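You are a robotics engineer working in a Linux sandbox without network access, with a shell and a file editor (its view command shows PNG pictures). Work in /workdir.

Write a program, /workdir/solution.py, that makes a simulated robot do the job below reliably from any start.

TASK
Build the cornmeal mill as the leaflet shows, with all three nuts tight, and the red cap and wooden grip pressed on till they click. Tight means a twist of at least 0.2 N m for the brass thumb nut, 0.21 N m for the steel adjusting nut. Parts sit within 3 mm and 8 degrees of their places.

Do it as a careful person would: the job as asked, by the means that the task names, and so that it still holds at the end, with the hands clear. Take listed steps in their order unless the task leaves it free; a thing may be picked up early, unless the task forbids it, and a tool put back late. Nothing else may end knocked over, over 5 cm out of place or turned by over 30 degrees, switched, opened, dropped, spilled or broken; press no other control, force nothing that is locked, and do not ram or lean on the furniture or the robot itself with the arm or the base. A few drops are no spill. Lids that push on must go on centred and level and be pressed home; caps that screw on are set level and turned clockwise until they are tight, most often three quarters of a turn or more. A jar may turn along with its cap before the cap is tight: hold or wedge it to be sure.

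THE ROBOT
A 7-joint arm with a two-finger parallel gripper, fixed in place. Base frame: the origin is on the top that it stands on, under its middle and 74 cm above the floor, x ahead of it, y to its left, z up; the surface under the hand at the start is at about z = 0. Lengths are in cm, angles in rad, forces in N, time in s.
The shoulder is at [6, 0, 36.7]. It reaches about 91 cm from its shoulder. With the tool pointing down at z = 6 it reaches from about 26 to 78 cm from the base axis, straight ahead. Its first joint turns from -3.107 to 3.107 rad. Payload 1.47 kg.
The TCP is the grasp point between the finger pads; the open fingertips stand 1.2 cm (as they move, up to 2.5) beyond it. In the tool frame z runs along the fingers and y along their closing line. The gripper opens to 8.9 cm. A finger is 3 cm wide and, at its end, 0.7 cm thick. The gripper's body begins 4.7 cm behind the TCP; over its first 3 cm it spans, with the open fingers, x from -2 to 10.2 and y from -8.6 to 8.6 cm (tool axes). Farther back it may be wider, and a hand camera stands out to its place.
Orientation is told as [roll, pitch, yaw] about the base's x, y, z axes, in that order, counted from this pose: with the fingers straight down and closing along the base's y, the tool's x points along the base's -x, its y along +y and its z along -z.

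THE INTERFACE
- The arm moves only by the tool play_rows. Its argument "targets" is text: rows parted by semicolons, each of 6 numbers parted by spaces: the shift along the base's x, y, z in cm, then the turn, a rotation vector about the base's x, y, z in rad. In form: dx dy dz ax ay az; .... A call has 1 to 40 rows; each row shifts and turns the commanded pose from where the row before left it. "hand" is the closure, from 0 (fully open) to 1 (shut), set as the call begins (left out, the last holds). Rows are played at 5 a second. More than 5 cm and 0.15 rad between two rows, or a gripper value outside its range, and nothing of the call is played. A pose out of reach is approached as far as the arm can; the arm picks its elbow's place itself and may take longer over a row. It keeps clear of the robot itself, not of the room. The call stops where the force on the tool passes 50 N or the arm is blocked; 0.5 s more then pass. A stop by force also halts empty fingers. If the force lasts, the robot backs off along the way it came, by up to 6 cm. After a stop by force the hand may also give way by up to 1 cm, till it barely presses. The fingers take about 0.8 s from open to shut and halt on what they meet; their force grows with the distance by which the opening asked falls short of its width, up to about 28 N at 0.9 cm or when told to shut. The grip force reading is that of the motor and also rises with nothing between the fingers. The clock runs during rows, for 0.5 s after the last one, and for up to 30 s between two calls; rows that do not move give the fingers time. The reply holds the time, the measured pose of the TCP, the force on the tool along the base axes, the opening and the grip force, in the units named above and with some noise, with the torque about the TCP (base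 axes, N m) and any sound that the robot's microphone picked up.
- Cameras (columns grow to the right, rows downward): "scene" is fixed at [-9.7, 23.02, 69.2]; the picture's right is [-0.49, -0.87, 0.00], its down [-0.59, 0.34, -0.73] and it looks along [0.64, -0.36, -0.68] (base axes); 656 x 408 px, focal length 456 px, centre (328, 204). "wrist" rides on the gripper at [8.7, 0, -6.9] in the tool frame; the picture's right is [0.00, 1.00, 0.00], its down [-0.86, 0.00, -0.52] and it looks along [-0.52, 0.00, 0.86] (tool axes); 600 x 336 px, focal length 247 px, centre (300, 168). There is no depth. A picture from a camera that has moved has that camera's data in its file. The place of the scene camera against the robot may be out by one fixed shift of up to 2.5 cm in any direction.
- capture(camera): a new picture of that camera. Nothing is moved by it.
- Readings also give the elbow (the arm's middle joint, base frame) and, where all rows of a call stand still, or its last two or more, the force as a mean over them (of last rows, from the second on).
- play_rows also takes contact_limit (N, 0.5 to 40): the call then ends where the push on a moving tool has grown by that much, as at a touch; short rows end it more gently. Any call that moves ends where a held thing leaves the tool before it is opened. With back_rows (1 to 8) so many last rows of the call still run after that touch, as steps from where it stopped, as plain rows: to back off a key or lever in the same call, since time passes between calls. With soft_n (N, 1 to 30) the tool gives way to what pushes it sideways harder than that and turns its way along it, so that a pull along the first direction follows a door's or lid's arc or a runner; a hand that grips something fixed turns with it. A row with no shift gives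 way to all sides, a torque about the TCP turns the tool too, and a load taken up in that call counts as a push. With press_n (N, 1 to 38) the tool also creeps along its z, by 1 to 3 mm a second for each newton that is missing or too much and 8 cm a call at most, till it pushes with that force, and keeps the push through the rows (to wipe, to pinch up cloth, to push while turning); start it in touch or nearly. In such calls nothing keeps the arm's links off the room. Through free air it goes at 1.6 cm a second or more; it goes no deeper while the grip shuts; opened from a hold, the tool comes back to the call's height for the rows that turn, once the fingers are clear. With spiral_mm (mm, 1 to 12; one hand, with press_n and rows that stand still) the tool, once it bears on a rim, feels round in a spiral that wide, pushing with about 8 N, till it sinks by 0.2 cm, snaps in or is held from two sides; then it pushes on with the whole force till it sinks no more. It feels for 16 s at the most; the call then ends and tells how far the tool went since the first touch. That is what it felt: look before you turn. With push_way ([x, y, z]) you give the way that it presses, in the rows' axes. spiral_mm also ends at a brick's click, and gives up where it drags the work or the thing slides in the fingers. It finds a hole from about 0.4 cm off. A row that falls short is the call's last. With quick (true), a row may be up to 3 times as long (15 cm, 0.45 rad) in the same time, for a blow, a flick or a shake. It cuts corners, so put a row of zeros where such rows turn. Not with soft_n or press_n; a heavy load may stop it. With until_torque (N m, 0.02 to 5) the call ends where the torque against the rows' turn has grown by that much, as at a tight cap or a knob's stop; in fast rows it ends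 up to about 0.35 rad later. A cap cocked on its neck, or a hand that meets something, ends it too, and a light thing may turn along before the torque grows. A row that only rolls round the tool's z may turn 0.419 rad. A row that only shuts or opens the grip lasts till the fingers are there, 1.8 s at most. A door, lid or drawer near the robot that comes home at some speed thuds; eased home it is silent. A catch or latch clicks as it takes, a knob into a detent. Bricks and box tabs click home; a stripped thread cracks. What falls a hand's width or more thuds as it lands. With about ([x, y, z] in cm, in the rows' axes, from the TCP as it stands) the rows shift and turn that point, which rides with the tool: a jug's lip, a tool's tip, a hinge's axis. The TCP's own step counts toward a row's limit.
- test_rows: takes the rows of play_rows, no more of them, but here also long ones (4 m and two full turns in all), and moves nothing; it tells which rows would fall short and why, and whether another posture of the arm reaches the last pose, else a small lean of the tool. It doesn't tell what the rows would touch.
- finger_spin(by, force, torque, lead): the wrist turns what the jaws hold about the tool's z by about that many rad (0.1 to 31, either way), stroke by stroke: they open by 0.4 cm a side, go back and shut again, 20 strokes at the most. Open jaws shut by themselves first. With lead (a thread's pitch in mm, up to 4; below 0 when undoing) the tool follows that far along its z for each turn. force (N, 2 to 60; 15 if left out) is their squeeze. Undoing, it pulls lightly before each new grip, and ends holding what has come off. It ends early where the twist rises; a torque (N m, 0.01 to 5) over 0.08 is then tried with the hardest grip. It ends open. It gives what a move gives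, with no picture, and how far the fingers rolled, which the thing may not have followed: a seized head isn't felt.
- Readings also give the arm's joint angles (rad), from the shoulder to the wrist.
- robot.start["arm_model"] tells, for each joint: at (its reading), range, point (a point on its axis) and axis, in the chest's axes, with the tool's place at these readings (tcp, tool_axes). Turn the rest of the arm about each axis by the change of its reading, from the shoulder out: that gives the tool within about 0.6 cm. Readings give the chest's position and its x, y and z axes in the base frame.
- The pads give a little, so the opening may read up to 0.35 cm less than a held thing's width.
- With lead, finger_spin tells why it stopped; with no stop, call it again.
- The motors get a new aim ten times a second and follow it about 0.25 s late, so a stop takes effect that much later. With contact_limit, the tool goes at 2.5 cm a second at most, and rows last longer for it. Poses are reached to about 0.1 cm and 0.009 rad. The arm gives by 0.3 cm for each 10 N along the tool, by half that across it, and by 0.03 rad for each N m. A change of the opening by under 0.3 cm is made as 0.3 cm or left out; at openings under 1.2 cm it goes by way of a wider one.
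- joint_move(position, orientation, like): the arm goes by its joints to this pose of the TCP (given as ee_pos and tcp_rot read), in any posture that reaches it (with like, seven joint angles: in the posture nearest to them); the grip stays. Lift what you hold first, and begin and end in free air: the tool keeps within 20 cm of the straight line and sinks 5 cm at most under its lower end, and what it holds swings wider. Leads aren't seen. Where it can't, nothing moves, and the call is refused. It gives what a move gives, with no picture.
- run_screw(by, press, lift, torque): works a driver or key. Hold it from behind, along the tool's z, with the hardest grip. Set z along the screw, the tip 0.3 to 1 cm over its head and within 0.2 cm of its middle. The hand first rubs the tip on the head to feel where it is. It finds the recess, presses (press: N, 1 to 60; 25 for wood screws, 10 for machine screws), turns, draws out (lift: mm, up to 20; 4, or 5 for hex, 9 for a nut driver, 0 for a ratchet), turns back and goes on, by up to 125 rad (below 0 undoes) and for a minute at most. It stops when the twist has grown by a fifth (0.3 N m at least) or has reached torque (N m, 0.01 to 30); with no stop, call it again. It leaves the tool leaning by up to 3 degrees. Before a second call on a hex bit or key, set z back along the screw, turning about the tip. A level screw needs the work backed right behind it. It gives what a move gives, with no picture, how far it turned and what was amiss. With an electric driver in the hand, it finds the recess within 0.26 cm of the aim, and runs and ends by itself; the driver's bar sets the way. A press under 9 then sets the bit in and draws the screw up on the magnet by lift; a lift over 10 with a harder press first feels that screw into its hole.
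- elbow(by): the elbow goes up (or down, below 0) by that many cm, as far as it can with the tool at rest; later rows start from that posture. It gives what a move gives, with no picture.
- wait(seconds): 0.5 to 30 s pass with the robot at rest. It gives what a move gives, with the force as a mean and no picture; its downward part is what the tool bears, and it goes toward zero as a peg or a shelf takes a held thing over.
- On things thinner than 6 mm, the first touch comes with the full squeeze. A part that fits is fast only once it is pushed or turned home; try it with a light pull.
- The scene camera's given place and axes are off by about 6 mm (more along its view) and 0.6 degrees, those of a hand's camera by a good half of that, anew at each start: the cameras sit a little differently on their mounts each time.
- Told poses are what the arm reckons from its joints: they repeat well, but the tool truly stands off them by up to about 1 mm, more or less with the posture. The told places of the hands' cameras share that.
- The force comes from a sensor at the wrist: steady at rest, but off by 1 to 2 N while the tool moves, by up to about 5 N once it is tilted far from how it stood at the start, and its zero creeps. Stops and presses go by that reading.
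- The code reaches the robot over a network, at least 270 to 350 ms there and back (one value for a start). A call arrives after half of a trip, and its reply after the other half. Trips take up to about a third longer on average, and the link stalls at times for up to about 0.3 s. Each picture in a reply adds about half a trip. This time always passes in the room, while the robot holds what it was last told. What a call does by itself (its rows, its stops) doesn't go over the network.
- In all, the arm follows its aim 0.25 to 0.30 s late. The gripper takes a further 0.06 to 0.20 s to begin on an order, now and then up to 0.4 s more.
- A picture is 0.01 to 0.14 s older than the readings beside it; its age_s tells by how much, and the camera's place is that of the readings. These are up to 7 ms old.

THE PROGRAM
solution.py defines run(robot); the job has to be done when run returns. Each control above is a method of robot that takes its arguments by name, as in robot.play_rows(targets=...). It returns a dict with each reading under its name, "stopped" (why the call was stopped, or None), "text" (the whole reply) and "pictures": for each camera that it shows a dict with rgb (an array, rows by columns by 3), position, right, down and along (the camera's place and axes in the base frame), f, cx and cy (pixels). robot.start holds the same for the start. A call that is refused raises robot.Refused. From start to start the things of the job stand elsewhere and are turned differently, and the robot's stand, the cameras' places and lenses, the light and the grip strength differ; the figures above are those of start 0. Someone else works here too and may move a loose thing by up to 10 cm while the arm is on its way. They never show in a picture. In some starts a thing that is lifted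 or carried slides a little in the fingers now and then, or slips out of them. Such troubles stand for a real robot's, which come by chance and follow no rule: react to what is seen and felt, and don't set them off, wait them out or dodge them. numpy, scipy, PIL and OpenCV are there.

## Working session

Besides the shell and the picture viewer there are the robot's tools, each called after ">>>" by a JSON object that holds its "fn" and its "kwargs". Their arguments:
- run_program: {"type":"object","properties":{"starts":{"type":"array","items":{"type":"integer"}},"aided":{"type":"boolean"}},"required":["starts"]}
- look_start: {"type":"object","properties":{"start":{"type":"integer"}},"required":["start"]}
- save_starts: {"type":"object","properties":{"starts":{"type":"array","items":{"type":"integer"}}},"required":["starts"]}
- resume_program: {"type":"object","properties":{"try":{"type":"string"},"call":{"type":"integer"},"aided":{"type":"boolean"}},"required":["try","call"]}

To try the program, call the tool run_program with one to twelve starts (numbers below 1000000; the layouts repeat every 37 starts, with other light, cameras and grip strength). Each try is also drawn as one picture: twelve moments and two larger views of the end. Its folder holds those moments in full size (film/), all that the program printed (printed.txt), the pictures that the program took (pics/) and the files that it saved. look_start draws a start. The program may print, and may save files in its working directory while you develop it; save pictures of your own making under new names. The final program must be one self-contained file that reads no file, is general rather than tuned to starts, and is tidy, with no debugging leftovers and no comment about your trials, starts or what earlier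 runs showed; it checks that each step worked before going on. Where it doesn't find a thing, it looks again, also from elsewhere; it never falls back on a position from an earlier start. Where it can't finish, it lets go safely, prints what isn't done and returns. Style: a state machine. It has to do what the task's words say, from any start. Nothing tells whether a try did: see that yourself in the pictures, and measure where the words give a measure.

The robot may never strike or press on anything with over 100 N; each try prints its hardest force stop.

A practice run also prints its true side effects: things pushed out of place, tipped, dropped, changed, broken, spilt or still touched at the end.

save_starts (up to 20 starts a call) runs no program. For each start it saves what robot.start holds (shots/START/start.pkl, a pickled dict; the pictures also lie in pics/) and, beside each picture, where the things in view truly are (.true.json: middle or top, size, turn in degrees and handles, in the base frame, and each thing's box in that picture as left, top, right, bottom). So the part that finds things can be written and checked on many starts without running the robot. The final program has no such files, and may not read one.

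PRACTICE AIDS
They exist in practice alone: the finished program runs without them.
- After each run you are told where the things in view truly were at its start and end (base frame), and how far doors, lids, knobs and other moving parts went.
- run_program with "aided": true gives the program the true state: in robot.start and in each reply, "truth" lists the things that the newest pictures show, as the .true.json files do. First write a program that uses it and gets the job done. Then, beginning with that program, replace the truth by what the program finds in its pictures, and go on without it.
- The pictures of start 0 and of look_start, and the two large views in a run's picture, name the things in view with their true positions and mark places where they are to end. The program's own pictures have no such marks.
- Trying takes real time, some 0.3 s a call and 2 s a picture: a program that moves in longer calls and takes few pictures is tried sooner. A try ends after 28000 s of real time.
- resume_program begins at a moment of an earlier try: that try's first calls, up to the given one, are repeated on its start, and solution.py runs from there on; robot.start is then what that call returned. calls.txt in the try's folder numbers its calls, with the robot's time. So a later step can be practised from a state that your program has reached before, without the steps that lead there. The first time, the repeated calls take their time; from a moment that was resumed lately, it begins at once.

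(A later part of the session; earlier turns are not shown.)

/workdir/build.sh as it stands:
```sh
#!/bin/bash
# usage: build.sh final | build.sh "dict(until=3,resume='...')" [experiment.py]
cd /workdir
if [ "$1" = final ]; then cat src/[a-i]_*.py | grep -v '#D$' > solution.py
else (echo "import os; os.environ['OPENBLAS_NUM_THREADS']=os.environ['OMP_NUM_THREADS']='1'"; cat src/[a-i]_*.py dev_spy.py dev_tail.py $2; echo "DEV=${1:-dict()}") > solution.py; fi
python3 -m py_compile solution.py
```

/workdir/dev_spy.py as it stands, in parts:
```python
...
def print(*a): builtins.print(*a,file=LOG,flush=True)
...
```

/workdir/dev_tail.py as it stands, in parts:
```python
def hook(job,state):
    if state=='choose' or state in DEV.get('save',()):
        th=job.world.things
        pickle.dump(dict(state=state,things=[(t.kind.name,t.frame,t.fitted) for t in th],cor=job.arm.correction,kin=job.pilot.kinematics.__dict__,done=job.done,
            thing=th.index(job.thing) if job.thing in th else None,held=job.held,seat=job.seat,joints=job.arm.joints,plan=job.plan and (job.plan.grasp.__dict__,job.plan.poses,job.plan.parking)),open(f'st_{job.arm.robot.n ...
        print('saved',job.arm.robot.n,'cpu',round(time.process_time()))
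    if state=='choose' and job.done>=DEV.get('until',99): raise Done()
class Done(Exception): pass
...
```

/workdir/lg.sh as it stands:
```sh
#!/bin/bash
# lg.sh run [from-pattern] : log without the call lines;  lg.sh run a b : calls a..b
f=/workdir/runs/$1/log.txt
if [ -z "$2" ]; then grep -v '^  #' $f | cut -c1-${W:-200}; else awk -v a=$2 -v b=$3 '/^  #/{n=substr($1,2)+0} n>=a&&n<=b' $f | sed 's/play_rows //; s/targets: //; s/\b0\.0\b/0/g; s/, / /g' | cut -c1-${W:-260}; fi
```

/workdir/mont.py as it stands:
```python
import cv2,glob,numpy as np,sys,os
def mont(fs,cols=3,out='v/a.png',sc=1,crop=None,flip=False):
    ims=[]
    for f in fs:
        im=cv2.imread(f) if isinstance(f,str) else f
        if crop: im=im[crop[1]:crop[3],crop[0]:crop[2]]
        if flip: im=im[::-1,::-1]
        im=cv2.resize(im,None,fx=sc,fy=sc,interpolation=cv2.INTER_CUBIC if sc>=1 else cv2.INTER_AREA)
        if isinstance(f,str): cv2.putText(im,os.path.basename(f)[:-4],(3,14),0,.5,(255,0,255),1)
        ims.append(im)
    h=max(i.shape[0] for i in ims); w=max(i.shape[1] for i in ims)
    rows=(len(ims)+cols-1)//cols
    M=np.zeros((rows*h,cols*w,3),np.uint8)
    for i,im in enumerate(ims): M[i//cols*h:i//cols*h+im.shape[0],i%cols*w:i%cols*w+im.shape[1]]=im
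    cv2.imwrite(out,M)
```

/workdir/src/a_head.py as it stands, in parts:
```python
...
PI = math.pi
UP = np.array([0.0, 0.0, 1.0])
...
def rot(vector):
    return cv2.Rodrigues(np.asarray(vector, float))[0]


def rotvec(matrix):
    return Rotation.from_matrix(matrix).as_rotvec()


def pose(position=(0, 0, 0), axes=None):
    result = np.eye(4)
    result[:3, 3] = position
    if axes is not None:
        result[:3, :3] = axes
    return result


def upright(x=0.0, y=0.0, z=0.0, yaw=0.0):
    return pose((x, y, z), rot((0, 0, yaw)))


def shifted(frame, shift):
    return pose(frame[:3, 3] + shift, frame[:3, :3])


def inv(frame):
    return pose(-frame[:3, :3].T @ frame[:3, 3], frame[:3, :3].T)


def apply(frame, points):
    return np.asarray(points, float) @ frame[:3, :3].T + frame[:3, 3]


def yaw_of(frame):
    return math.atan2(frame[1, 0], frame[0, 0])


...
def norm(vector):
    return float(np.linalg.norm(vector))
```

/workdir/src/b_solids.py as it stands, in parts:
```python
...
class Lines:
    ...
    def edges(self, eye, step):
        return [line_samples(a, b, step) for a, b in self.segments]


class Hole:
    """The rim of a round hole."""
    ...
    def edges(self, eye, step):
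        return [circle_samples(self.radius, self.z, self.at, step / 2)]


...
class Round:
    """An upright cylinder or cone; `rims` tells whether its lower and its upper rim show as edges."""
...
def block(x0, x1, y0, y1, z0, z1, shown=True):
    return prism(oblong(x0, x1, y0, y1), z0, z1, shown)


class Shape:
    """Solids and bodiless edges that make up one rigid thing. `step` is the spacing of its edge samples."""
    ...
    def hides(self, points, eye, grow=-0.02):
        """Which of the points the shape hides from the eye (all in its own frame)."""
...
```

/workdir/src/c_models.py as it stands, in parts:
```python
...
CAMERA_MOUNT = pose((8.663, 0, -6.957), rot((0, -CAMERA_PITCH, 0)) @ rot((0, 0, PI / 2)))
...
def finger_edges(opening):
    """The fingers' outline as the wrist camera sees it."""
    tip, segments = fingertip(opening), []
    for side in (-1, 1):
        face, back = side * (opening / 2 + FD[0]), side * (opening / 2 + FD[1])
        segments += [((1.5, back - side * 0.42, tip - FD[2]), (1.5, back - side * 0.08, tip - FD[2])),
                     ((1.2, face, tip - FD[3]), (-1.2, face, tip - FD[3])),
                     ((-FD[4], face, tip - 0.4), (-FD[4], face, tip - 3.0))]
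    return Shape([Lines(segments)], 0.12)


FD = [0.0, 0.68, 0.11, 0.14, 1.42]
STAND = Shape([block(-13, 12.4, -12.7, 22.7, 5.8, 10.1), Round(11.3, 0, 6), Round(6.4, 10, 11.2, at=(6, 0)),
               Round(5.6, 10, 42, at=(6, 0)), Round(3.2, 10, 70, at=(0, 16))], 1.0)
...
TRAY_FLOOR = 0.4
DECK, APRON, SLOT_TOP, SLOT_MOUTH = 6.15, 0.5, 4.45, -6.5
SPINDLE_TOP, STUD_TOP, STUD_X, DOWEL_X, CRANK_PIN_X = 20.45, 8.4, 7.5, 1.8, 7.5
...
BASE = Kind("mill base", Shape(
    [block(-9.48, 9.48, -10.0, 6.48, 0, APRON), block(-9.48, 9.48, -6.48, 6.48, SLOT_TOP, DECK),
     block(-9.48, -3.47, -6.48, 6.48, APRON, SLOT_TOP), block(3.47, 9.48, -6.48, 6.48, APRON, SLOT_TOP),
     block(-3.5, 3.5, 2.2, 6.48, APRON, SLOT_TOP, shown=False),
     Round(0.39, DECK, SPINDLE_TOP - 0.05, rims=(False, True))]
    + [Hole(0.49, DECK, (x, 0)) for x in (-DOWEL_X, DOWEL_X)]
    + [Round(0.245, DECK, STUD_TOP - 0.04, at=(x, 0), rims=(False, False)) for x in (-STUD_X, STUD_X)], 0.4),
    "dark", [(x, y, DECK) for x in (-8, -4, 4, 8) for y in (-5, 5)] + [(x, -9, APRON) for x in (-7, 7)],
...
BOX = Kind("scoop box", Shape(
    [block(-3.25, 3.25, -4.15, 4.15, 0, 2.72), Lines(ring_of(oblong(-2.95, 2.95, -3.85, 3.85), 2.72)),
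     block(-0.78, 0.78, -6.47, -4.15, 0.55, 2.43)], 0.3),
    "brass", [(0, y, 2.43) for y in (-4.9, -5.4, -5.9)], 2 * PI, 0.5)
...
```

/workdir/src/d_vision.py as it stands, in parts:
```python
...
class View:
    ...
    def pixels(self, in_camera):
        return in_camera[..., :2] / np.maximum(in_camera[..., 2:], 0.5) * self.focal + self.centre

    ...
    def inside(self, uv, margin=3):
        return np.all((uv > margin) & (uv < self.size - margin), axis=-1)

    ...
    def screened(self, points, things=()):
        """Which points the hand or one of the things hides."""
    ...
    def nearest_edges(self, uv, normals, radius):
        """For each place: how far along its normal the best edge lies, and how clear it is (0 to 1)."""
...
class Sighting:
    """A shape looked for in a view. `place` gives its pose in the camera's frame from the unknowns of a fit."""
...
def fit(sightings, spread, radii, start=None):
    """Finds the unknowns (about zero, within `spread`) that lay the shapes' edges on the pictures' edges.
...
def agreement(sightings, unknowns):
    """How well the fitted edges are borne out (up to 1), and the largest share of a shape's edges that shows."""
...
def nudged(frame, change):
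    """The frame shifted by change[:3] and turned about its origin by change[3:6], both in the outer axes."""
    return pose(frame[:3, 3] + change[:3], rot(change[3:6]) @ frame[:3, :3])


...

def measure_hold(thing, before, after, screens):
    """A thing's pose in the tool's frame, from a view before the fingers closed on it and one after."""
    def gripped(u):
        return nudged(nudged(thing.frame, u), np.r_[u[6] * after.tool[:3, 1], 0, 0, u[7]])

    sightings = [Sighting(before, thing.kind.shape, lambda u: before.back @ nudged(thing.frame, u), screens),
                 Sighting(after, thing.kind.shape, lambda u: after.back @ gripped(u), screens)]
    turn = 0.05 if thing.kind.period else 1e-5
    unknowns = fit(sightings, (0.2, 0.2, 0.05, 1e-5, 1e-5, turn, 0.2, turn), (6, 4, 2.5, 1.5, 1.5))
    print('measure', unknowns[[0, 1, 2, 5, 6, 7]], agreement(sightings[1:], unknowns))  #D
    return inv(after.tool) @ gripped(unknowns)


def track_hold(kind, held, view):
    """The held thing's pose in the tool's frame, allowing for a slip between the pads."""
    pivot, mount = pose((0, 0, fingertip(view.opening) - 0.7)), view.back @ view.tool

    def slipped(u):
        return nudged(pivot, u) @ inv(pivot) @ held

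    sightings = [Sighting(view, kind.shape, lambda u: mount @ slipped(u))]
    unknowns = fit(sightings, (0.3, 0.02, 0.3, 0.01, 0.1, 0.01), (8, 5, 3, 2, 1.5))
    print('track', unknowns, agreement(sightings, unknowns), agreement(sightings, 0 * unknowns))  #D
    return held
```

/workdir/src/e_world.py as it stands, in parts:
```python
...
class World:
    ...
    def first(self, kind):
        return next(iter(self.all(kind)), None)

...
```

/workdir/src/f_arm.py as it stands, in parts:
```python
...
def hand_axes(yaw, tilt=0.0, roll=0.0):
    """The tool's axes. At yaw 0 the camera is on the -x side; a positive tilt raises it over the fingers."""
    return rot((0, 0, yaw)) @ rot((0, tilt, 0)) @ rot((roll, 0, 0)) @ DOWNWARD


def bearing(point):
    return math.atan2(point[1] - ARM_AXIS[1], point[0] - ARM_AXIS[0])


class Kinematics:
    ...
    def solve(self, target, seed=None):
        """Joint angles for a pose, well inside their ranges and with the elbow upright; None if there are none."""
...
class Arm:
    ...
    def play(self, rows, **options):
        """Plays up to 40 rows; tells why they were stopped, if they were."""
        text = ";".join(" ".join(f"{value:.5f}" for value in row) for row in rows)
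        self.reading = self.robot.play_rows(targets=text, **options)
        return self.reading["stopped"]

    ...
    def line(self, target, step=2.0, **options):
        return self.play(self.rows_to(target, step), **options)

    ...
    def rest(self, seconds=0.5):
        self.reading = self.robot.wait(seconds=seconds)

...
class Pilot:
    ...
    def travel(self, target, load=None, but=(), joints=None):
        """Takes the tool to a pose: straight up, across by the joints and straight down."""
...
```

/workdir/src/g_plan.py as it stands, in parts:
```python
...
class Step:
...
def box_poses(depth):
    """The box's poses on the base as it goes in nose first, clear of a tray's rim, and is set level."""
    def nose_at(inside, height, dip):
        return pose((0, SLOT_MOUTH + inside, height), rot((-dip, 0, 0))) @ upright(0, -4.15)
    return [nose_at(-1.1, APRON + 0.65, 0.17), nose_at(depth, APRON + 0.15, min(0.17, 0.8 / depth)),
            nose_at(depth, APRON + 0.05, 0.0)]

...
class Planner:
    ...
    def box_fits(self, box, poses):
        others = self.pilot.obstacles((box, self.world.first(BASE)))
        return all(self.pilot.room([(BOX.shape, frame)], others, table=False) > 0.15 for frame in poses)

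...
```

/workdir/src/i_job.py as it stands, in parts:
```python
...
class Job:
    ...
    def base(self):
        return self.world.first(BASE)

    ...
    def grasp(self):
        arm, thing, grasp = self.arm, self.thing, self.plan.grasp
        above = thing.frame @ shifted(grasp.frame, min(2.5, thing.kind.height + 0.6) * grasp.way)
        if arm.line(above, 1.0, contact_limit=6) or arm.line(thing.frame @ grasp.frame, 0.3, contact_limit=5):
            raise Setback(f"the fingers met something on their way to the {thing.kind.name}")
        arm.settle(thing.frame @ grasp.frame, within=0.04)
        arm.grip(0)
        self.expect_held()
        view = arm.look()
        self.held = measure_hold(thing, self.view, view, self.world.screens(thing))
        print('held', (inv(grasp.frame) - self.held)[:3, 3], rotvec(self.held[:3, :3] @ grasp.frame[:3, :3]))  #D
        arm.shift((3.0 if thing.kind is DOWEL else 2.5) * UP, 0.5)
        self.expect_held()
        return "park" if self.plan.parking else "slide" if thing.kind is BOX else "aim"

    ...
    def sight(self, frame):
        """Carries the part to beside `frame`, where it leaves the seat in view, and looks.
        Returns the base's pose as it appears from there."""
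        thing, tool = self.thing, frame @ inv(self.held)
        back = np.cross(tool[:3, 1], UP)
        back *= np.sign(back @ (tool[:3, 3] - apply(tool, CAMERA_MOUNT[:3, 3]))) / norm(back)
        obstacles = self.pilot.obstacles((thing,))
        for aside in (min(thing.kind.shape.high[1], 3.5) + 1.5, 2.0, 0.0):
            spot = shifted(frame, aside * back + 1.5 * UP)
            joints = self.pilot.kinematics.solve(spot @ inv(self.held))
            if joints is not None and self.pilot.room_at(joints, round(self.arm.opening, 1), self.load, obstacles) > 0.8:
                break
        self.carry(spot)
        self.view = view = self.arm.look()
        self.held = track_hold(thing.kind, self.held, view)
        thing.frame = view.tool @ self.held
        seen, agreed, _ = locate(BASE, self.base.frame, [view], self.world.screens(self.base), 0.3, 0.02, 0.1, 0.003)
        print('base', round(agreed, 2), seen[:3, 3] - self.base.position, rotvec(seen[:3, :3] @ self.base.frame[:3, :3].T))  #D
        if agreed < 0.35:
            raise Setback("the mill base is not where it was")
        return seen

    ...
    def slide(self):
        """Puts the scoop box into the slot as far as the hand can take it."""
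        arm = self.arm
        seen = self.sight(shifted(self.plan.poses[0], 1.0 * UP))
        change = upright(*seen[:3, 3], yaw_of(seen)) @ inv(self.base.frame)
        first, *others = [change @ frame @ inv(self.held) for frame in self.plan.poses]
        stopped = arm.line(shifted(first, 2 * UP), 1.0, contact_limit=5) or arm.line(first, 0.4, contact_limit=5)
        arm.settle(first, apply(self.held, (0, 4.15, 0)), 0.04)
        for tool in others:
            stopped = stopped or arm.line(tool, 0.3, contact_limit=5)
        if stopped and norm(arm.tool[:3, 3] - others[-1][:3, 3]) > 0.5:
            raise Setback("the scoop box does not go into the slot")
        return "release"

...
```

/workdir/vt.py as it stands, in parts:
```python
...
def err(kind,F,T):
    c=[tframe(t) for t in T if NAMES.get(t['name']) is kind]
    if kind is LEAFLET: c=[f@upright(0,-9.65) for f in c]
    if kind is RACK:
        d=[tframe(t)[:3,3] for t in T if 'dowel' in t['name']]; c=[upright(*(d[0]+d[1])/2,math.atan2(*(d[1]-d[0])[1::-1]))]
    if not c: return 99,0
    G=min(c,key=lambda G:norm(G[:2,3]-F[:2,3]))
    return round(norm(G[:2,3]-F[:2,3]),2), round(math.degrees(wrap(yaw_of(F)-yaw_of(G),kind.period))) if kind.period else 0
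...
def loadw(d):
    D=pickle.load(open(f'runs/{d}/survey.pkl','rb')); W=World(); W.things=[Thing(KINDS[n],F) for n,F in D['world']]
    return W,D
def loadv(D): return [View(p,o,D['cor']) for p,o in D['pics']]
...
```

View /workdir/v/a.png

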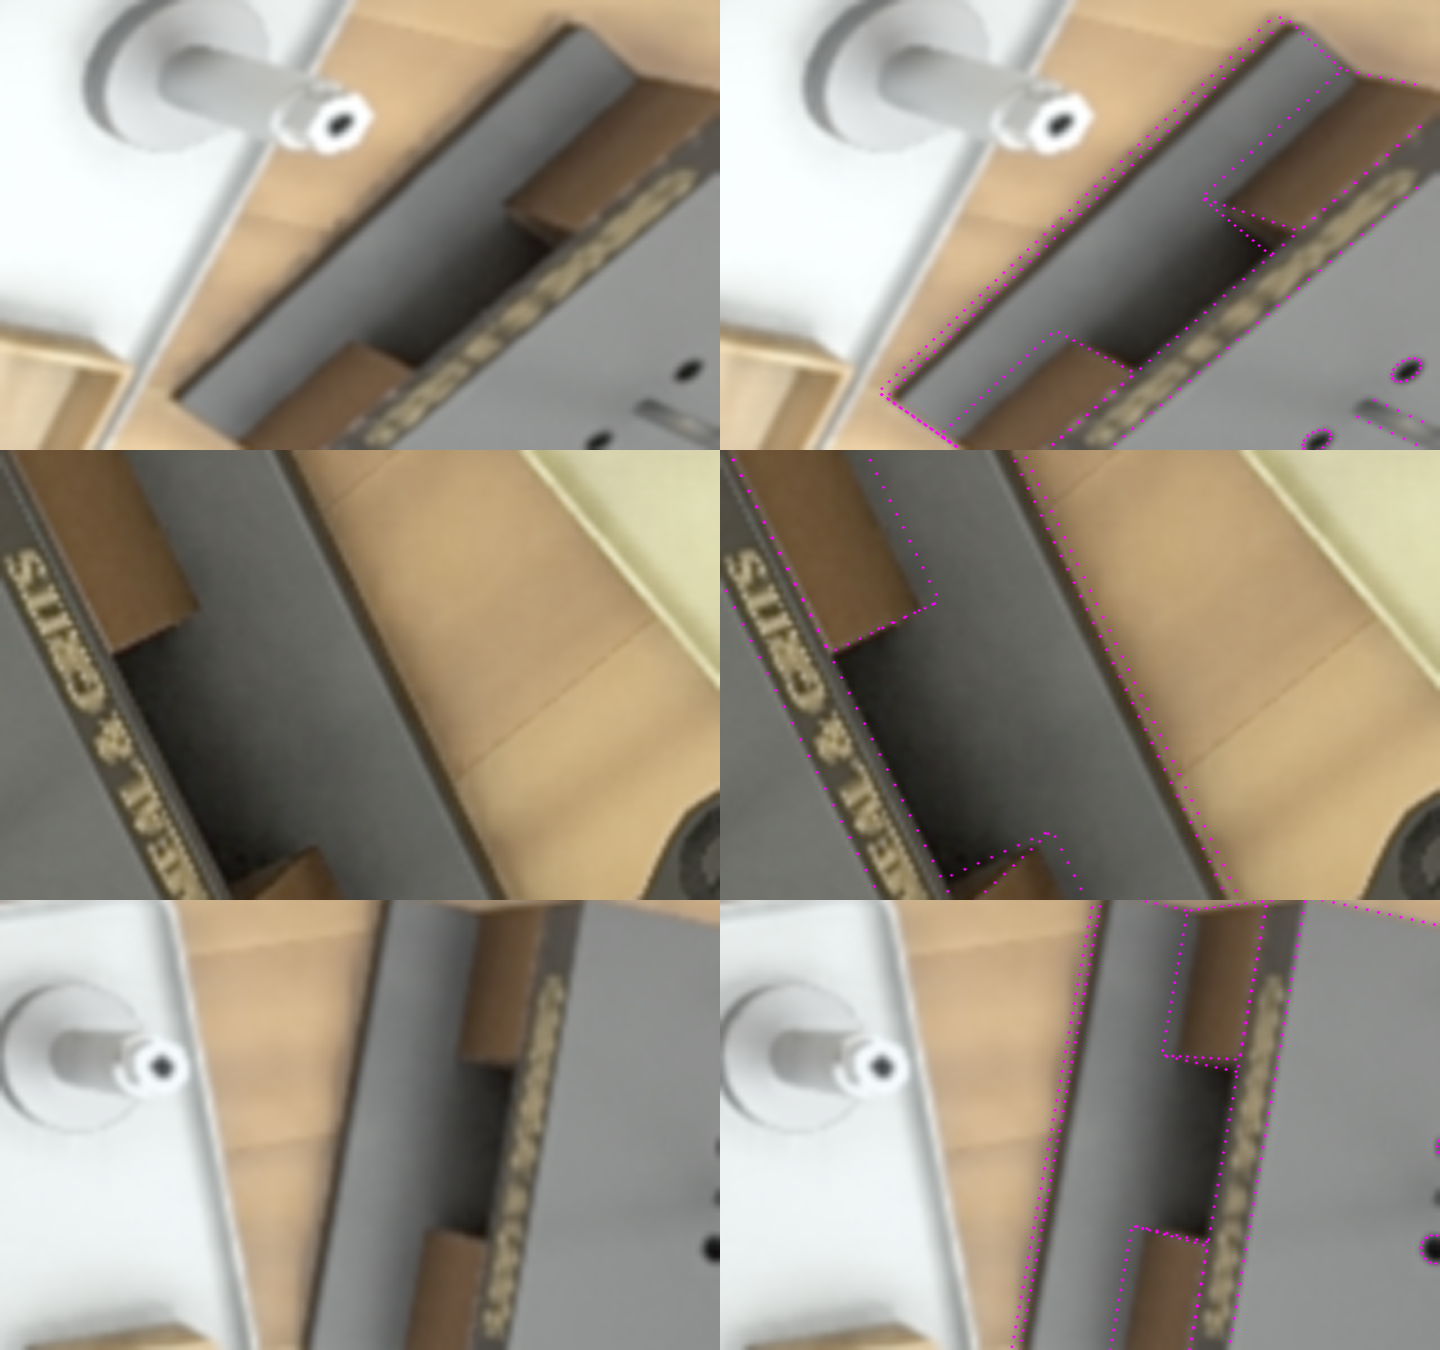

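```bash
cd /workdir && export OMP_NUM_THREADS=1 OPENBLAS_NUM_THREADS=1 && cat > pf.py <<'E'
# joint fit of shape parameters and per-run unknowns
exec(open('vt.py').read())
def raw(shape,eye,step):
    f=[e for p in shape.pieces for e in p.edges(eye,step)]
    return np.vstack([e[0] for e in f]),np.vstack([e[1] for e in f])
def pfit(P,sp,groups,radii=(3,2,1.5,1.5,1.5),verbose=True):
    """P dict params; sp dict of prior sd; groups: list of dict(u=array, sd=array, items=[(view, make(P)->Shape, place(u)->pose in camera, screens, bare)])"""
    names=[n for n in P if sp.get(n,0.3)>0]; P0=dict(P); P=dict(P); n=len(names)
    offs=np.cumsum([n]+[len(g['u']) for g in groups]); N=offs[-1]
    for radius in radii:
        cache={}
        def shp(make,k):
            if (make,k) not in cache: cache[make,k]=make(P if k is None else {**P,k:P[k]+1e-4})
            return cache[make,k]
        E,J,Wt=[],[],[]
        for gi,g in enumerate(groups):
            for view,make,place,screens,bare in g['items']:
                T=place(g['u']); eye=inv(T)[:3,3]; s=shp(make,None); step=max(s.step,1.5*apply(T,s.middle)[2]/view.focal)
                pts,tan=raw(s,eye,step); c=apply(T,pts); uv=view.pixels(c); al=view.pixels(apply(T,pts+.01*tan))-uv
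                m=view.inside(uv)&(c[:,2]>2)&~s.hides(pts,eye)
                if not bare and m.any(): m[m]=~view.screened(apply(view.camera@T,pts[m]),screens)
                if m.sum()<6: continue
                uv,al=uv[m],al[m]; al/=np.linalg.norm(al,axis=1)[:,None]+1e-12; nr=np.c_[al[:,1],-al[:,0]]
                off,cl=view.nearest_edges(uv,nr,radius); j=np.zeros((len(uv),N))
                for i,k in enumerate(names):
                    q=raw(shp(make,k),eye,step)[0]
                    if len(q)==len(pts): j[:,i]=np.sum((view.pixels(apply(T,q[m]))-uv)*nr,1)*1e4
                for i,d in enumerate(np.eye(len(g['u']))):
                    j[:,offs[gi]+i]=np.sum((view.pixels(apply(place(g['u']+1e-4*d),pts[m]))-uv)*nr,1)*1e4
                E.append(-off); J.append(j); Wt.append(cl**2)
        E,J,Wt=np.concatenate(E),np.vstack(J),np.concatenate(Wt)
        sd=np.r_[[sp.get(k,0.3) for k in names],np.concatenate([g['sd'] for g in groups])]; x=np.r_[[P[k]-P0[k] for k in names],np.concatenate([g['u'] for g in groups])]
        pr=2/sd**2; ch=np.zeros(N)
        for _ in range(8):
            r=Wt/(1+((E+J@ch)/max(.5,radius/4))**2); H=J.T@(J*r[:,None])+np.diag(pr); ch=-np.linalg.solve(H,J.T@(r*E)+pr*x)
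        for i,k in enumerate(names): P[k]+=ch[i]
        for gi,g in enumerate(groups): g['u']=g['u']+ch[offs[gi]:offs[gi+1]]
    C=np.sqrt(np.diag(np.linalg.inv(H)))
    if verbose: print(' '.join(f'{k}={P[k]:.3f}({C[i]:.3f})' for i,k in enumerate(names)),'| rms',np.sqrt(np.sum(r*E**2)/r.sum()).round(3),'n',len(E))
    return P
E
cat > u2.py <<'E'
exec(open('pf.py').read())
def mk(p):
    g=p
    return Shape([block(-g['ax'],g['ax'],g['ay'],g['ab'],g['a0'],g['a1']), block(-g['hx'],g['hx'],-g['hy'],g['hy'],g['st'],g['deck']),
     block(-g['wx'],-g['sx'],-g['wy'],g['wy'],g['a1'],g['st']), block(g['sx'],g['wx'],-g['wy'],g['wy'],g['a1'],g['st']),
     block(-3.5,3.5,2.2,6.48,g['a1'],g['st'],shown=False), Round(g['sr'],g['deck'],g['tip'],rims=(False,True))]
    +[Hole(g['hr'],g['deck'],(x,0)) for x in (-g['dx'],g['dx'])]+[Round(g['tr'],g['deck'],8.36,at=(x,0),rims=(False,False)) for x in (-g['tx'],g['tx'])],0.4)
P=dict(ax=9.48,ay=-10,ab=6.48,a0=.55,a1=1.2,hx=9.48,hy=6.48,st=4.45,deck=6.15,wx=9.48,wy=6.48,sx=3.47,sr=.39,tip=20.4,hr=.49,dx=1.8,tr=.245,tx=7.5,f0=0,f1=.68,f2=.11,f3=.14,f4=1.42)
import functools
@functools.lru_cache(None)
def fm(o):
    def f(p):
        FD[:]=[p['f%d'%k] for k in range(5)]; return finger_edges(o)
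    return f
groups=[]
for r in ['010_start%d'%k for k in (0,2,13,15,16,18)]:
    W,D=loadw(r); V=loadv(D); B=W.first(BASE); items=[]
    cor=lambda u,c=D['cor']:c@pose(u[6:9],rot(u[9:12]))
    for i,v in enumerate(V):
        items.append((v,mk,lambda u,v=v,B=B,cor=cor:inv(v.told@cor(u))@nudged(B.frame,u),W.screens(B),False))
        if 4<=i<10: items.append((v,fm(v.exact_opening),lambda u,cor=cor:inv(CAMERA_MOUNT@cor(u)),(),True))
    groups.append(dict(u=np.zeros(12),sd=np.array((1,1,.03,3e-4,3e-4,.05,.4,.4,.6,.01,.01,.01)),items=items,r=r,B=B,D=D))
P=pfit(P,{},groups)
for g in groups: print(g['r'],g['u'],err(BASE,nudged(g['B'].frame,g['u']),g['D']['truth']),(g['D']['cor']@pose(g['u'][6:9]))[:3,3])
E
time python3 u2.py
```

```text
ax=9.478(0.003) ay=-9.977(0.003) ab=6.484(0.004) a0=0.462(0.012) a1=1.129(0.011) hx=9.485(0.002) hy=6.479(0.002) st=4.493(0.010) deck=6.178(0.010) wx=9.479(0.003) wy=6.469(0.003) sx=3.456(0.009) sr=0.378(0.002) tip=20.350(0.013) hr=0.507(0.003) dx=1.799(0.005) tr=0.263(0.004) tx=7.508(0.006) f0=0.018(0.003) f1=0.680(0.212) f2=0.154(0.009) f3=0.120(0.008) f4=1.483(0.009) | rms 0.294 n 42273
010_start0 [ 0.003  0.007  0.006  0.     0.    -0.     0.009  0.04  -0.011  0.001 -0.001 -0.   ] (0.1, 0) [ 0.317  0.283 -0.261]
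010_start2 [-0.001  0.012  0.004 -0.    -0.    -0.001  0.016  0.024 -0.019 -0.    -0.001  0.001] (0.05, 0) [-0.038  0.066 -0.468]
010_start13 [ 0.006 -0.003 -0.004  0.    -0.     0.     0.013  0.02  -0.014  0.    -0.001 -0.001] (0.08, 0) [ 0.327  0.256 -0.483]
010_start15 [ 0.005 -0.009 -0.013 -0.    -0.     0.001  0.003  0.026 -0.013  0.    -0.    -0.   ] (0.12, 0) [-0.043  0.311  0.13 ]
010_start16 [-0.005 -0.012 -0.005 -0.    -0.     0.     0.007  0.022 -0.011  0.    -0.    -0.001] (0.07, 0) [ 0.475 -0.071 -0.059]
010_start18 [-0.01   0.002  0.011 -0.    -0.     0.    -0.021  0.041  0.006  0.001  0.001 -0.   ] (0.01, 0) [-0.351  0.22  -0.396]
real	0m19.951s
user	0m18.458s
sys	0m0.496s
```

```bash
cd /workdir && python3 - <<'E'
import re
def sub(f,a,b,n=1):
    s=open(f).read(); assert a in s,(f,a); open(f,'w').write(s.replace(a,b) if n==0 else s.replace(a,b,n))
c='src/c_models.py'
sub(c,'''        face, back = side * (opening / 2 + FD[0]), side * (opening / 2 + FD[1])
        segments += [((1.5, back - side * 0.42, tip - FD[2]), (1.5, back - side * 0.08, tip - FD[2])),
                     ((1.2, face, tip - FD[3]), (-1.2, face, tip - FD[3])),
                     ((-FD[4], face, tip - 0.4), (-FD[4], face, tip - 3.0))]''',
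'''        face = side * (opening / 2 + 0.02)
        segments += [((1.5, face + side * 0.24, tip - 0.15), (1.5, face + side * 0.58, tip - 0.15)),
                     ((1.2, face, tip - 0.12), (-1.2, face, tip - 0.12)),
                     ((-1.48, face, tip - 0.4), (-1.48, face, tip - 3.0))]''')
sub(c,'FD = [0.0, 0.68, 0.11, 0.14, 1.42]\n','')
sub(c,'DECK, APRON, SLOT_TOP, SLOT_MOUTH = 6.15, 0.5, 4.45, -6.5','DECK, APRON, SLOT_TOP, SLOT_MOUTH = 6.18, 1.13, 4.49, -6.5')
sub(c,'block(-9.48, 9.48, -10.0, 6.48, 0, APRON)','block(-9.48, 9.48, -9.98, 6.48, 0.46, APRON)')
sub(c,'block(-9.48, -3.47, -6.48, 6.48, APRON, SLOT_TOP), block(3.47, 9.48, -6.48, 6.48, APRON, SLOT_TOP)','block(-9.48, -3.46, -6.47, 6.47, APRON, SLOT_TOP), block(3.46, 9.48, -6.47, 6.47, APRON, SLOT_TOP)')
sub(c,'Round(0.39, DECK, SPINDLE_TOP - 0.05, rims','Round(0.38, DECK, SPINDLE_TOP - 0.1, rims')
sub(c,'Hole(0.49, DECK','Hole(0.51, DECK'); sub(c,'Round(0.245, DECK','Round(0.26, DECK')
g='src/g_plan.py'
sub(g,'''    def nose_at(inside, height, dip):
        return pose((0, SLOT_MOUTH + inside, height), rot((-dip, 0, 0))) @ upright(0, -4.15)
    return [nose_at(-1.1, APRON + 0.65, 0.17), nose_at(depth, APRON + 0.15, min(0.17, 0.8 / depth)),
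            nose_at(depth, APRON + 0.05, 0.0)]''',
'''    mouth = pose((0, SLOT_MOUTH, APRON + 0.36), rot((-0.06, 0, 0)))
    return [mouth @ upright(0, -5.3), mouth @ upright(0, 0.4), upright(0, SLOT_MOUTH - 4.15 + depth, APRON + 0.08)]''')
sub(g,'table=False) > 0.15 for frame in poses','table=False) > 0.05 for frame in poses')
d='src/d_vision.py'
s=open(d).read(); i=s.index('def measure_hold'); 
s=s[:i]+'''def measure_hold(thing, grasp, before, after, screens):
    """A thing's pose in the tool's frame, from a view before the fingers closed on it and one after. In closing
    they draw it into their middle, and turn the box's flat sides parallel to them."""
    def held(u):
        frame, middle = inv(after.tool) @ nudged(thing.frame, u), grasp.frame[:3, 3]
        place = apply(frame, middle) * (1, 0, 1)
        return pose(place) @ inv(grasp.frame) if thing.kind is BOX else shifted(frame, place - apply(frame, middle))

    sightings = [Sighting(before, thing.kind.shape, lambda u: before.back @ nudged(thing.frame, u), screens),
                 Sighting(after, thing.kind.shape, lambda u: after.back @ after.tool @ held(u), screens)]
    unknowns = fit(sightings, (0.2, 0.2, 0.03, 1e-5, 1e-5, 0.05 if thing.kind.period else 1e-5), (4, 2.5, 1.5, 1.5))
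    print('measure', unknowns[[0, 1, 2, 5]], agreement(sightings[1:], unknowns))  #D
    return held(unknowns)


'''+s[s.index('def track_hold'):]
open(d,'w').write(s)
j='src/i_job.py'
sub(j,'measure_hold(thing, self.view','measure_hold(thing, grasp, self.view')
sub(j,'self.world.screens(self.base), 0.3, 0.02, 0.1, 0.003)','self.world.screens(self.base), 0.1, 0.005, 0.05, 0.002)')
sub(j,'''        seen = self.sight(shifted(self.plan.poses[0], 1.0 * UP))
        change = upright(*seen[:3, 3], yaw_of(seen)) @ inv(self.base.frame)
        first, *others = [change @ frame @ inv(self.held) for frame in self.plan.poses]
        stopped = arm.line(shifted(first, 2 * UP), 1.0, contact_limit=5)''','''        self.sight(shifted(self.plan.poses[0], 9.0 * UP))
        first, *others = [frame @ inv(self.held) for frame in self.plan.poses]
        stopped = arm.line(shifted(first, 2 * UP), 1.0, contact_limit=5)''')
sub('dev_tail.py',"    if state=='choose' and job.done>=","    if state=='choose' and job.done>=") 
E
./build.sh "dict(until=7,save=('insert',))"
```

```text
(no output)
```

>>> {"fn": "run_program", "kwargs": {"starts": [2], "aided": true}}

```text
start 2: the program ran to its end; ended at 148 s after 79 calls; force stops 0; side effects: mill box is still touched; picture: runs/013_start2/film.png
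truly, at the start (base frame, cm): cornmeal mill base middle [48.4, 28.0, 10.3], turned 101.0 degrees; meal scoop box middle [30.8, 21.6, 1.8], turned 0.0 degrees; steel dowel middle [16.0, 40.5, 2.2], turned 0.0 degrees; steel dowel middle [21.0, 40.5, 2.2], turned 0.0 degrees; lower grinding burr middle [16.5, 32.5, 1.3], turned 0.0 degrees; bronze bearing middle [24.0, 32.5, 0.9], turned 0.0 degrees; upper grinding burr middle [31.2, 38.0, 4.7], turned 0.0 degrees; green burr housing middle [74.5, 39.0, 3.3], turned 0.0 degrees; cream hopper middle [82.2, 28.5, 2.5], turned 0.0 degrees; green crank middle [73.2, 2.2, 1.8], turned 152.0 degrees; black spacer middle [16.0, 18.0, 0.9], turned 0.0 degrees; brass thumb nut middle [16.0, 25.0, 1.3], turned 0.0 degrees; brass thumb nut middle [23.0, 25.0, 1.3], turned 0.0 degrees; steel adjusting nut middle [23.0, 18.0, 1.1], turned 0.0 degrees; red spindle cap middle [68.0, 21.5, 1.3], turned 0.0 degrees; wooden crank grip middle [69.0, 29.0, 2.8], turned 0.0 degrees
truly, at the end (base frame, cm): cornmeal mill base middle [48.4, 28.0, 10.3], turned 101.0 degrees; meal scoop box middle [58.3, 29.9, 3.6], turned 101.0 degrees; lower grinding burr middle [16.5, 32.5, 1.3], turned 0.0 degrees; upper grinding burr middle [31.2, 38.0, 4.7], turned 0.0 degrees; green burr housing middle [74.5, 39.0, 3.3], turned 0.0 degrees; cream hopper middle [82.2, 28.5, 2.5], turned 0.0 degrees; green crank middle [73.2, 2.2, 1.8], turned 152.0 degrees; black spacer middle [16.0, 18.0, 0.9], turned 0.0 degrees; brass thumb nut middle [16.0, 25.0, 1.3], turned 0.0 degrees; steel adjusting nut middle [23.0, 18.0, 1.1], turned 0.0 degrees; red spindle cap middle [68.0, 21.5, 1.3], turned 0.0 degrees; wooden crank grip middle [69.0, 29.0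, 2.8], turned 0.0 degrees; pale yellow enamel tray middle [76.0, 29.0, 0.6], turned 0.0 degrees; mill leaflet middle [50.0, 54.7, 13.3], turned 0.0 degrees; speckled enamel tray middle [24.0, 29.0, 0.8], turned 0.0 degrees
```

```bash
cd /workdir && ./lg.sh 013_start2 50 90
```

```text
  #50 capture
== choose scoop box
saved 50 cpu 22
== approach scoop box
  #51 t98.5 {(4 [0 0 0 0 0 0]) hand: 0.6629213483146068} -> [72.16 23.06 19.92] [0 0.498 -2.154] F [0.3 0.8 -0.1] M [-0.09 0.03 -0.02] o 2.99 0   
  #52 t99.8 {(1 [-0.034 -0.032 1.73 -0.001 0.002 0.001])} -> [72.07 22.99 21.63] [0 0.498 -2.154] F [0.2 0.8 0.3] M [-0.11 0.03 -0.03] o 2.99 0   
  #53 t104.4 joint_move {like: [0.59 -0.42 0 2.79 0 0.77 2.16]} -> [30.79 16.75 21.65] [-0.002 0.002 1.568] F [0 0.2 0] M [-0.03 0 0.01] o 2.99 0 [0.567 -0.417 0.03 2.791 0.014 0.766 2.157]  
  #54 t106.2 {(5 [0.062 -0.048 -12.001 0.002 0.002 0.005])} -> [30.87 16.67 9.57] [0.004 0 1.578] F [0.3 0.3 0.2] M [-0.05 0.06 0] o 2.99 0.1   
  #55 t107.5 wait {seconds: 0.5} -> [30.86 16.65 9.61] [0.002 -0.001 1.576] F [0.3 -0.1 0.2] M [0.02 0.03 0] o 2.99 0.1   
  #56 capture
confirm scoop box 0.54 [-0.084  0.071  0.   ] 0.0003988280092381835
== grasp scoop box
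  #57 t110.3 {(4 [-0.09 0.123 -3.461 -0.001 -0.002 -0.003]) contact_limit: 6} -> [30.78 16.76 6.19] [0.002 -0.001 1.576] F [0 0 0.3] M [0 0 0.01] o 2.99 0   
  #58 t112.9 {(9 [-0.01 0.013 -2.541 -0.001 -0.002 -0.003]) contact_limit: 5} -> [30.81 16.8 3.68] [0.002 -0.001 1.576] F [-0.1 -0.1 0] M [0.02 -0.01 0] o 2.99 0.1   
  #59 t114.1 {(2 [-0.04 -0.027 -0.031 0 0 0])} -> [30.74 16.69 3.57] [0.002 -0.001 1.576] F [0.2 -0.1 0.2] M [0.02 0.02 0] o 2.99 0.2   
  #60 t115.4 {(2 [0.03 0.083 0.079 0 0 0])} -> [30.81 16.79 3.67] [0.002 -0.001 1.576] F [0.1 0 0.4] M [0 0.02 0] o 2.99 0   
  #61 t116.6 {(2 [-0.04 -0.017 -0.021 0 0 0])} -> [30.8 16.78 3.67] [0.002 -0.001 1.576] F [0.1 0 0.4] M [0 0.02 0.01] o 2.99 0   
  #62 t118.6 {(4 [0 0 0 0 0 0]) hand: 1.0} -> [30.78 16.79 3.66] [-0.004 0 1.573] F [0 0.3 -0.1] M [-0.03 0 0.01] o 1.58 27.8   
  #63 t119.9 wait {seconds: 0.5} -> [30.78 16.79 3.66] [-0.004 0 1.571] F [0 0.2 -0.1] M [-0.03 0 0] o 1.58 27.6   
  #64 capture
measure [ 0.     0.004  0.005 -0.   ] (0.6367614507458301 0.13553113553113552)
held [-0.054  0.    -0.023] [0. 0. 0.]
  #65 t122.3 {(5 [0 0 2.5 0 0 0])} -> [30.77 16.75 6.17] [-0.002 0.002 1.571] F [0 -0.1 -0.6] M [-0.02 -0.01 -0.01] o 1.58 28.1   
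== slide scoop box
  #66 t124.9 {(8 [0.039 -0.015 21.017 0.001 -0 -0.001])} -> [30.72 16.74 27.18] [-0.002 0.002 1.571] F [0.4 -0.2 -0.8] M [0.01 0.06 0] o 1.58 27.7   
  #67 t128.1 joint_move {like: [0.53 0.47 -0.01 1.58 -0.02 1.03 0.34]} -> [58.99 30.06 27.17] [0 0.061 -2.949] F [0 0.1 -0.3] M [-0.01 -0.03 -0.01] o 1.58 27.5 [0.522 0.471 0.002 1.583 -0.024 1.03 0.342]  
  #68 t129.7 {(4 [-0.002 0.02 -11.236 -0 0.001 -0])} -> [58.98 30.08 15.97] [0 0.063 -2.949] F [0.3 0 -0.5] M [0 0.02 0] o 1.58 27.6   
  #69 t131.0 wait {seconds: 0.5} -> [58.94 30.05 15.93] [0 0.061 -2.949] F [0.1 0 -0.5] M [0 -0.02 0] o 1.58 27.7   
  #70 capture
track [ 0.03  -0.001 -0.035 -0.001 -0.035  0.001] (0.6646346025431711 0.13186813186813187) (0.6589928821801245 0.13553113553113552)
base 0.86 [-0.049  0.028  0.054] [-0.    -0.    -0.001]
  #71 t136.4 {(10 [4.956 0.986 -8.496 -0 0.001 -0]) contact_limit: 5} -> [63.92 31.12 7.39] [0 0.061 -2.951] F [0.1 0.1 -0.4] M [-0.01 -0.01 0] o 1.58 28.2   
  #72 t138.2 {(5 [-0.024 -0.084 -1.956 -0 0.001 0.002]) contact_limit: 5} -> [63.95 30.96 5.47] [0 0.063 -2.952] F [0 0.3 -0.4] M [-0.03 -0.03 -0.01] o 1.58 27.5   
  #73 t139.4 {(2 [-0.06 0.047 -0.006 0 0 0])} -> [63.84 31.01 5.46] [0 0.061 -2.95] F [0.1 0.3 -0.5] M [-0.04 -0.01 0] o 1.58 28.1   
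  #74 t140.7 {(2 [0.054 0.018 -0.016 0 0 0])} -> [63.9 31.14 5.45] [0 0.063 -2.95] F [0 0.1 -0.3] M [-0.02 -0.02 0] o 1.58 27.6   
  #75 t141.9 {(2 [-0.014 -0.114 0.014 0 0 0])} -> [63.93 30.96 5.44] [0 0.061 -2.95] F [-0.1 0.2 -0.1] M [-0.02 -0.04 0] o 1.58 27.7   
  #76 t143.1 {(2 [-0.036 0.068 0.004 0 0 0])} -> [63.84 31.0 5.42] [0 0.061 -2.95] F [0 0.3 -0.4] M [-0.04 -0.03 0] o 1.58 27.6   
  #77 t144.3 {(2 [0.054 0.028 0.024 0 0 0])} -> [63.93 31.13 5.49] [0 0.063 -2.949] F [0.2 0 -0.7] M [0 0 -0.01] o 1.58 27.9   
  #78 t145.6 {(2 [-0.046 -0.094 -0.026 0 0 0])} -> [63.87 31.01 5.46] [0 0.061 -2.95] F [0.6 0.3 -0.3] M [-0.05 0.05 -0.01] o 1.58 28.1   
  #79 t147.5 {(19 [-5.559 -1.062 -0.368 -0 0.001 0.001]) contact_limit: 5} -> [62.93 30.75 5.38] [-0.002 0.063 -2.95] F [0.8 0.3 -0.7] M [0 -0.03 0.01] o 1.58 27.7  stopped in row 6: the force on the tool changed by as much as was asked; the commanded pose now
slide: the scoop box does not go into the slot
Traceback (most recent call last):
  File "solution.py" line 1635 in run
    else: job.run(state)
          ~~~~~~~^^^^^^^
  File "solution.py" line 1348 in run
    state = getattr(self state)()
  File "solution.py" line 1529 in slide
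    raise Setback("the scoop box does not go into the slot")
<run_path>.Setback: the scoop box does not go into the slot

saved 79 cpu 23
cpu 23
```

```bash
cd /workdir && export OMP_NUM_THREADS=1 OPENBLAS_NUM_THREADS=1 && W=700 ./lg.sh 013_start2 79 79 | head -1; cat > u1.py <<'E'
exec(open('vt.py').read())
W,D=loadw('013_start2')
for t in D['truth']:
    if 'box' in t['name']: print(t)
print([t for t in D['now'] if 'box' in t['name']])
E
python3 u1.py
```

```text
  #79 t147.5 {(19 [-5.559 -1.062 -0.368 -0 0.001 0.001]) contact_limit: 5} -> [62.93 30.75 5.38] [-0.002 0.063 -2.95] F [0.8 0.3 -0.7] M [0 -0.03 0.01] o 1.58 27.7  stopped in row 6: the force on the tool changed by as much as was asked; the commanded pose now lies on the row's line as far along as the tool got stopped in row 6: the force on the tool changed by as much as was asked; the commanded pose now lies on the row's line as far along as the tool got
{'name': 'meal scoop box', 'centre': [30.8, 21.6, 1.8], 'size': [6.6, 10.8, 2.8], 'yaw': 0.0, 'tilt': 0, 'foot_top_z': [0.4, 3.2]}
{'name': 'meal scoop box', 'centre': [30.8, 21.5, 4.3], 'size': [6.6, 10.8, 2.8], 'yaw': 0.0, 'tilt': 0, 'foot_top_z': [2.9, 5.7]}
{'name': 'meal scoop box', 'centre': [30.7, 21.5, 25.3], 'size': [6.6, 10.8, 2.8], 'yaw': 0.0, 'tilt': 0, 'foot_top_z': [23.9, 26.7]}
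{'name': 'meal scoop box', 'centre': [54.4, 29.2, 25.0], 'size': [6.6, 10.8, 2.8], 'yaw': 101.0, 'tilt': 3, 'foot_top_z': [23.3, 26.7]}
{'name': 'meal scoop box', 'centre': [54.4, 29.2, 13.8], 'size': [6.6, 10.8, 2.8], 'yaw': 101.0, 'tilt': 4, 'foot_top_z': [12.1, 15.5]}
{'name': 'meal scoop box', 'centre': [54.3, 29.2, 13.8], 'size': [6.6, 10.8, 2.8], 'yaw': 101.0, 'tilt': 3, 'foot_top_z': [12.0, 15.5]}
{'name': 'meal scoop box', 'centre': [59.3, 30.2, 5.6], 'size': [6.6, 10.8, 2.8], 'yaw': 101.0, 'tilt': 1, 'foot_top_z': [4.0, 7.1]}
{'name': 'meal scoop box', 'centre': [59.3, 30.1, 3.7], 'size': [6.6, 10.8, 2.8], 'yaw': 101.0, 'tilt': 1, 'foot_top_z': [2.2, 5.3]}
{'name': 'meal scoop box', 'centre': [59.2, 30.1, 3.7], 'size': [6.6, 10.8, 2.8], 'yaw': 101.0, 'tilt': 1, 'foot_top_z': [2.1, 5.2]}
{'name': 'meal scoop box', 'centre': [59.3, 30.2, 3.7], 'size': [6.6, 10.8, 2.8], 'yaw': 101.0, 'tilt': 1, 'foot_top_z': [2.2, 5.2]}
{'name': 'meal scoop box', 'centre': [59.3, 30.1, 3.6], 'size': [6.6, 10.8, 2.8], 'yaw': 101.0, 'tilt': 1, 'foot_top_z': [2.1, 5.2]}
{'name': 'meal scoop box', 'centre': [59.2, 30.1, 3.6], 'size': [6.6, 10.8, 2.8], 'yaw': 101.0, 'tilt': 1, 'foot_top_z': [2.1, 5.2]}
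{'name': 'meal scoop box', 'centre': [58.3, 29.9, 3.6], 'size': [6.6, 10.8, 2.8], 'yaw': 101.0, 'tilt': 1, 'foot_top_z': [2.1, 5.1]}
[{'name': 'meal scoop box', 'centre': [58.3, 29.9, 3.6], 'size': [6.6, 10.8, 2.8], 'yaw': 101.0, 'tilt': 1, 'foot_top_z': [2.1, 5.1]}]
```

View /workdir/runs/013_start2/film.png

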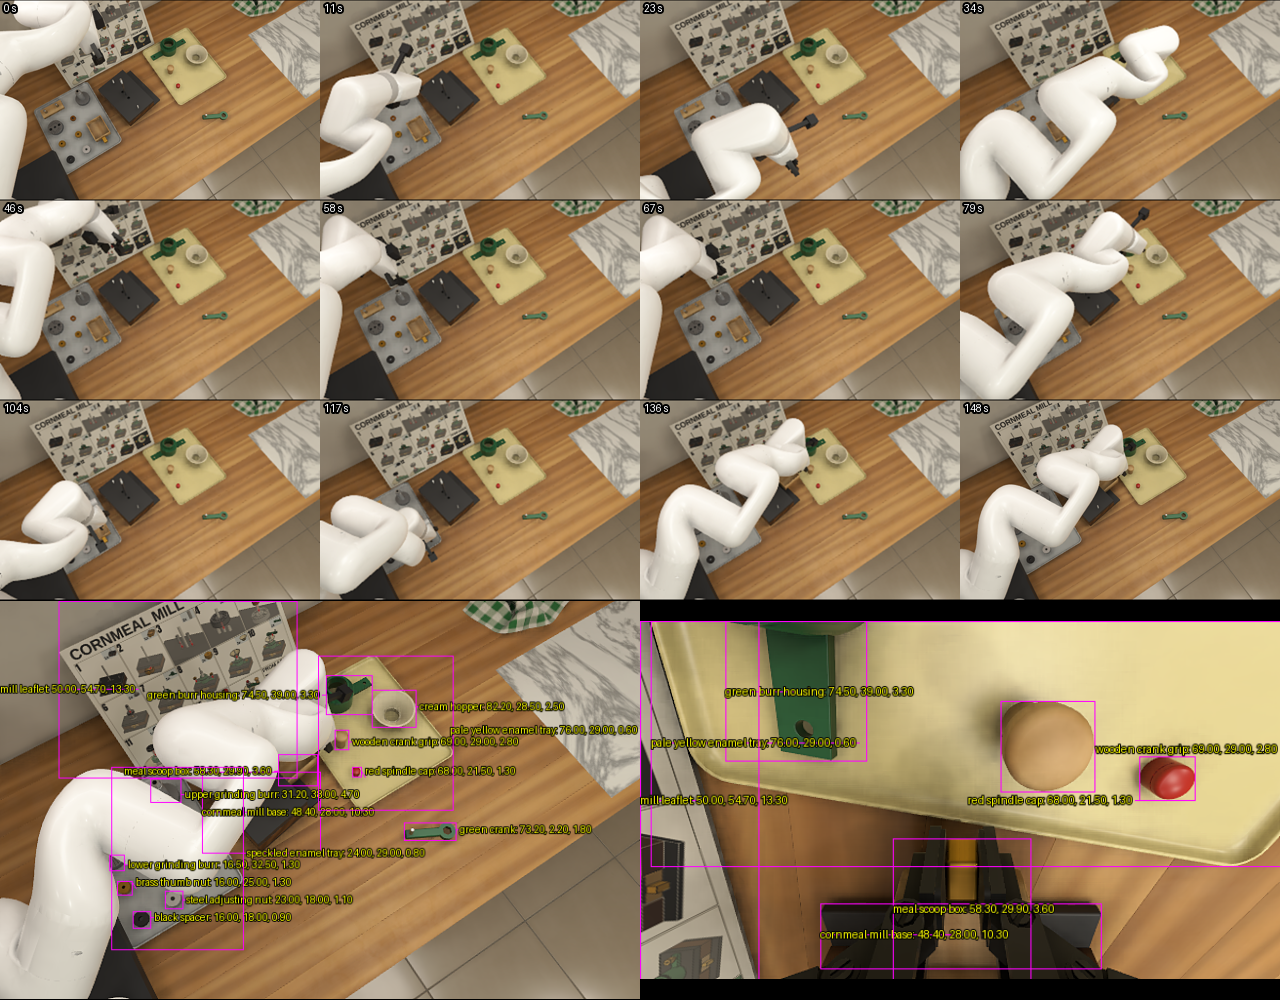

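```bash
cd /workdir && cat > x2.py <<'E'
def experiment(job):
    arm=job.arm; B=job.base.frame
    def rel(T): 
        t=arm.tool; return np.r_[t[:3,3]-T[:3,3], 100*rotvec(t[:3,:3]@T[:3,:3].T)].round(2)
    for tw,tilt in ((0,0.6),(1.5,0.0)):
        T=pose(B[:3,3]+30*UP,hand_axes(bearing(B[:3,3])+PI+tw,tilt))
        job.pilot.travel(T); print('arrive',rel(T))
        for k in range(6): arm.rest(0.7); print('wait',rel(T))
        for k in range(4):
            arm.play([np.r_[0,0,-.08,0,0,0]]*6); T=shifted(T,-.48*UP); print('down',rel(T))
        for k in range(4):
            arm.play([np.r_[0,0,-.08,0,0,0]]*6,contact_limit=3); T=shifted(T,-.48*UP); print('downc',rel(T))
        for k in range(6):
            arm.play([np.r_[.03,0,0,0,0,0]]); T=shifted(T,(.03,0,0)); print('x',rel(T))
        for k in range(3): arm.rest(2); print('wait',rel(T))
E
./build.sh "dict(resume='/workdir/runs/013_start2/st_50.pkl')" x2.py
```

```text
(no output)
```

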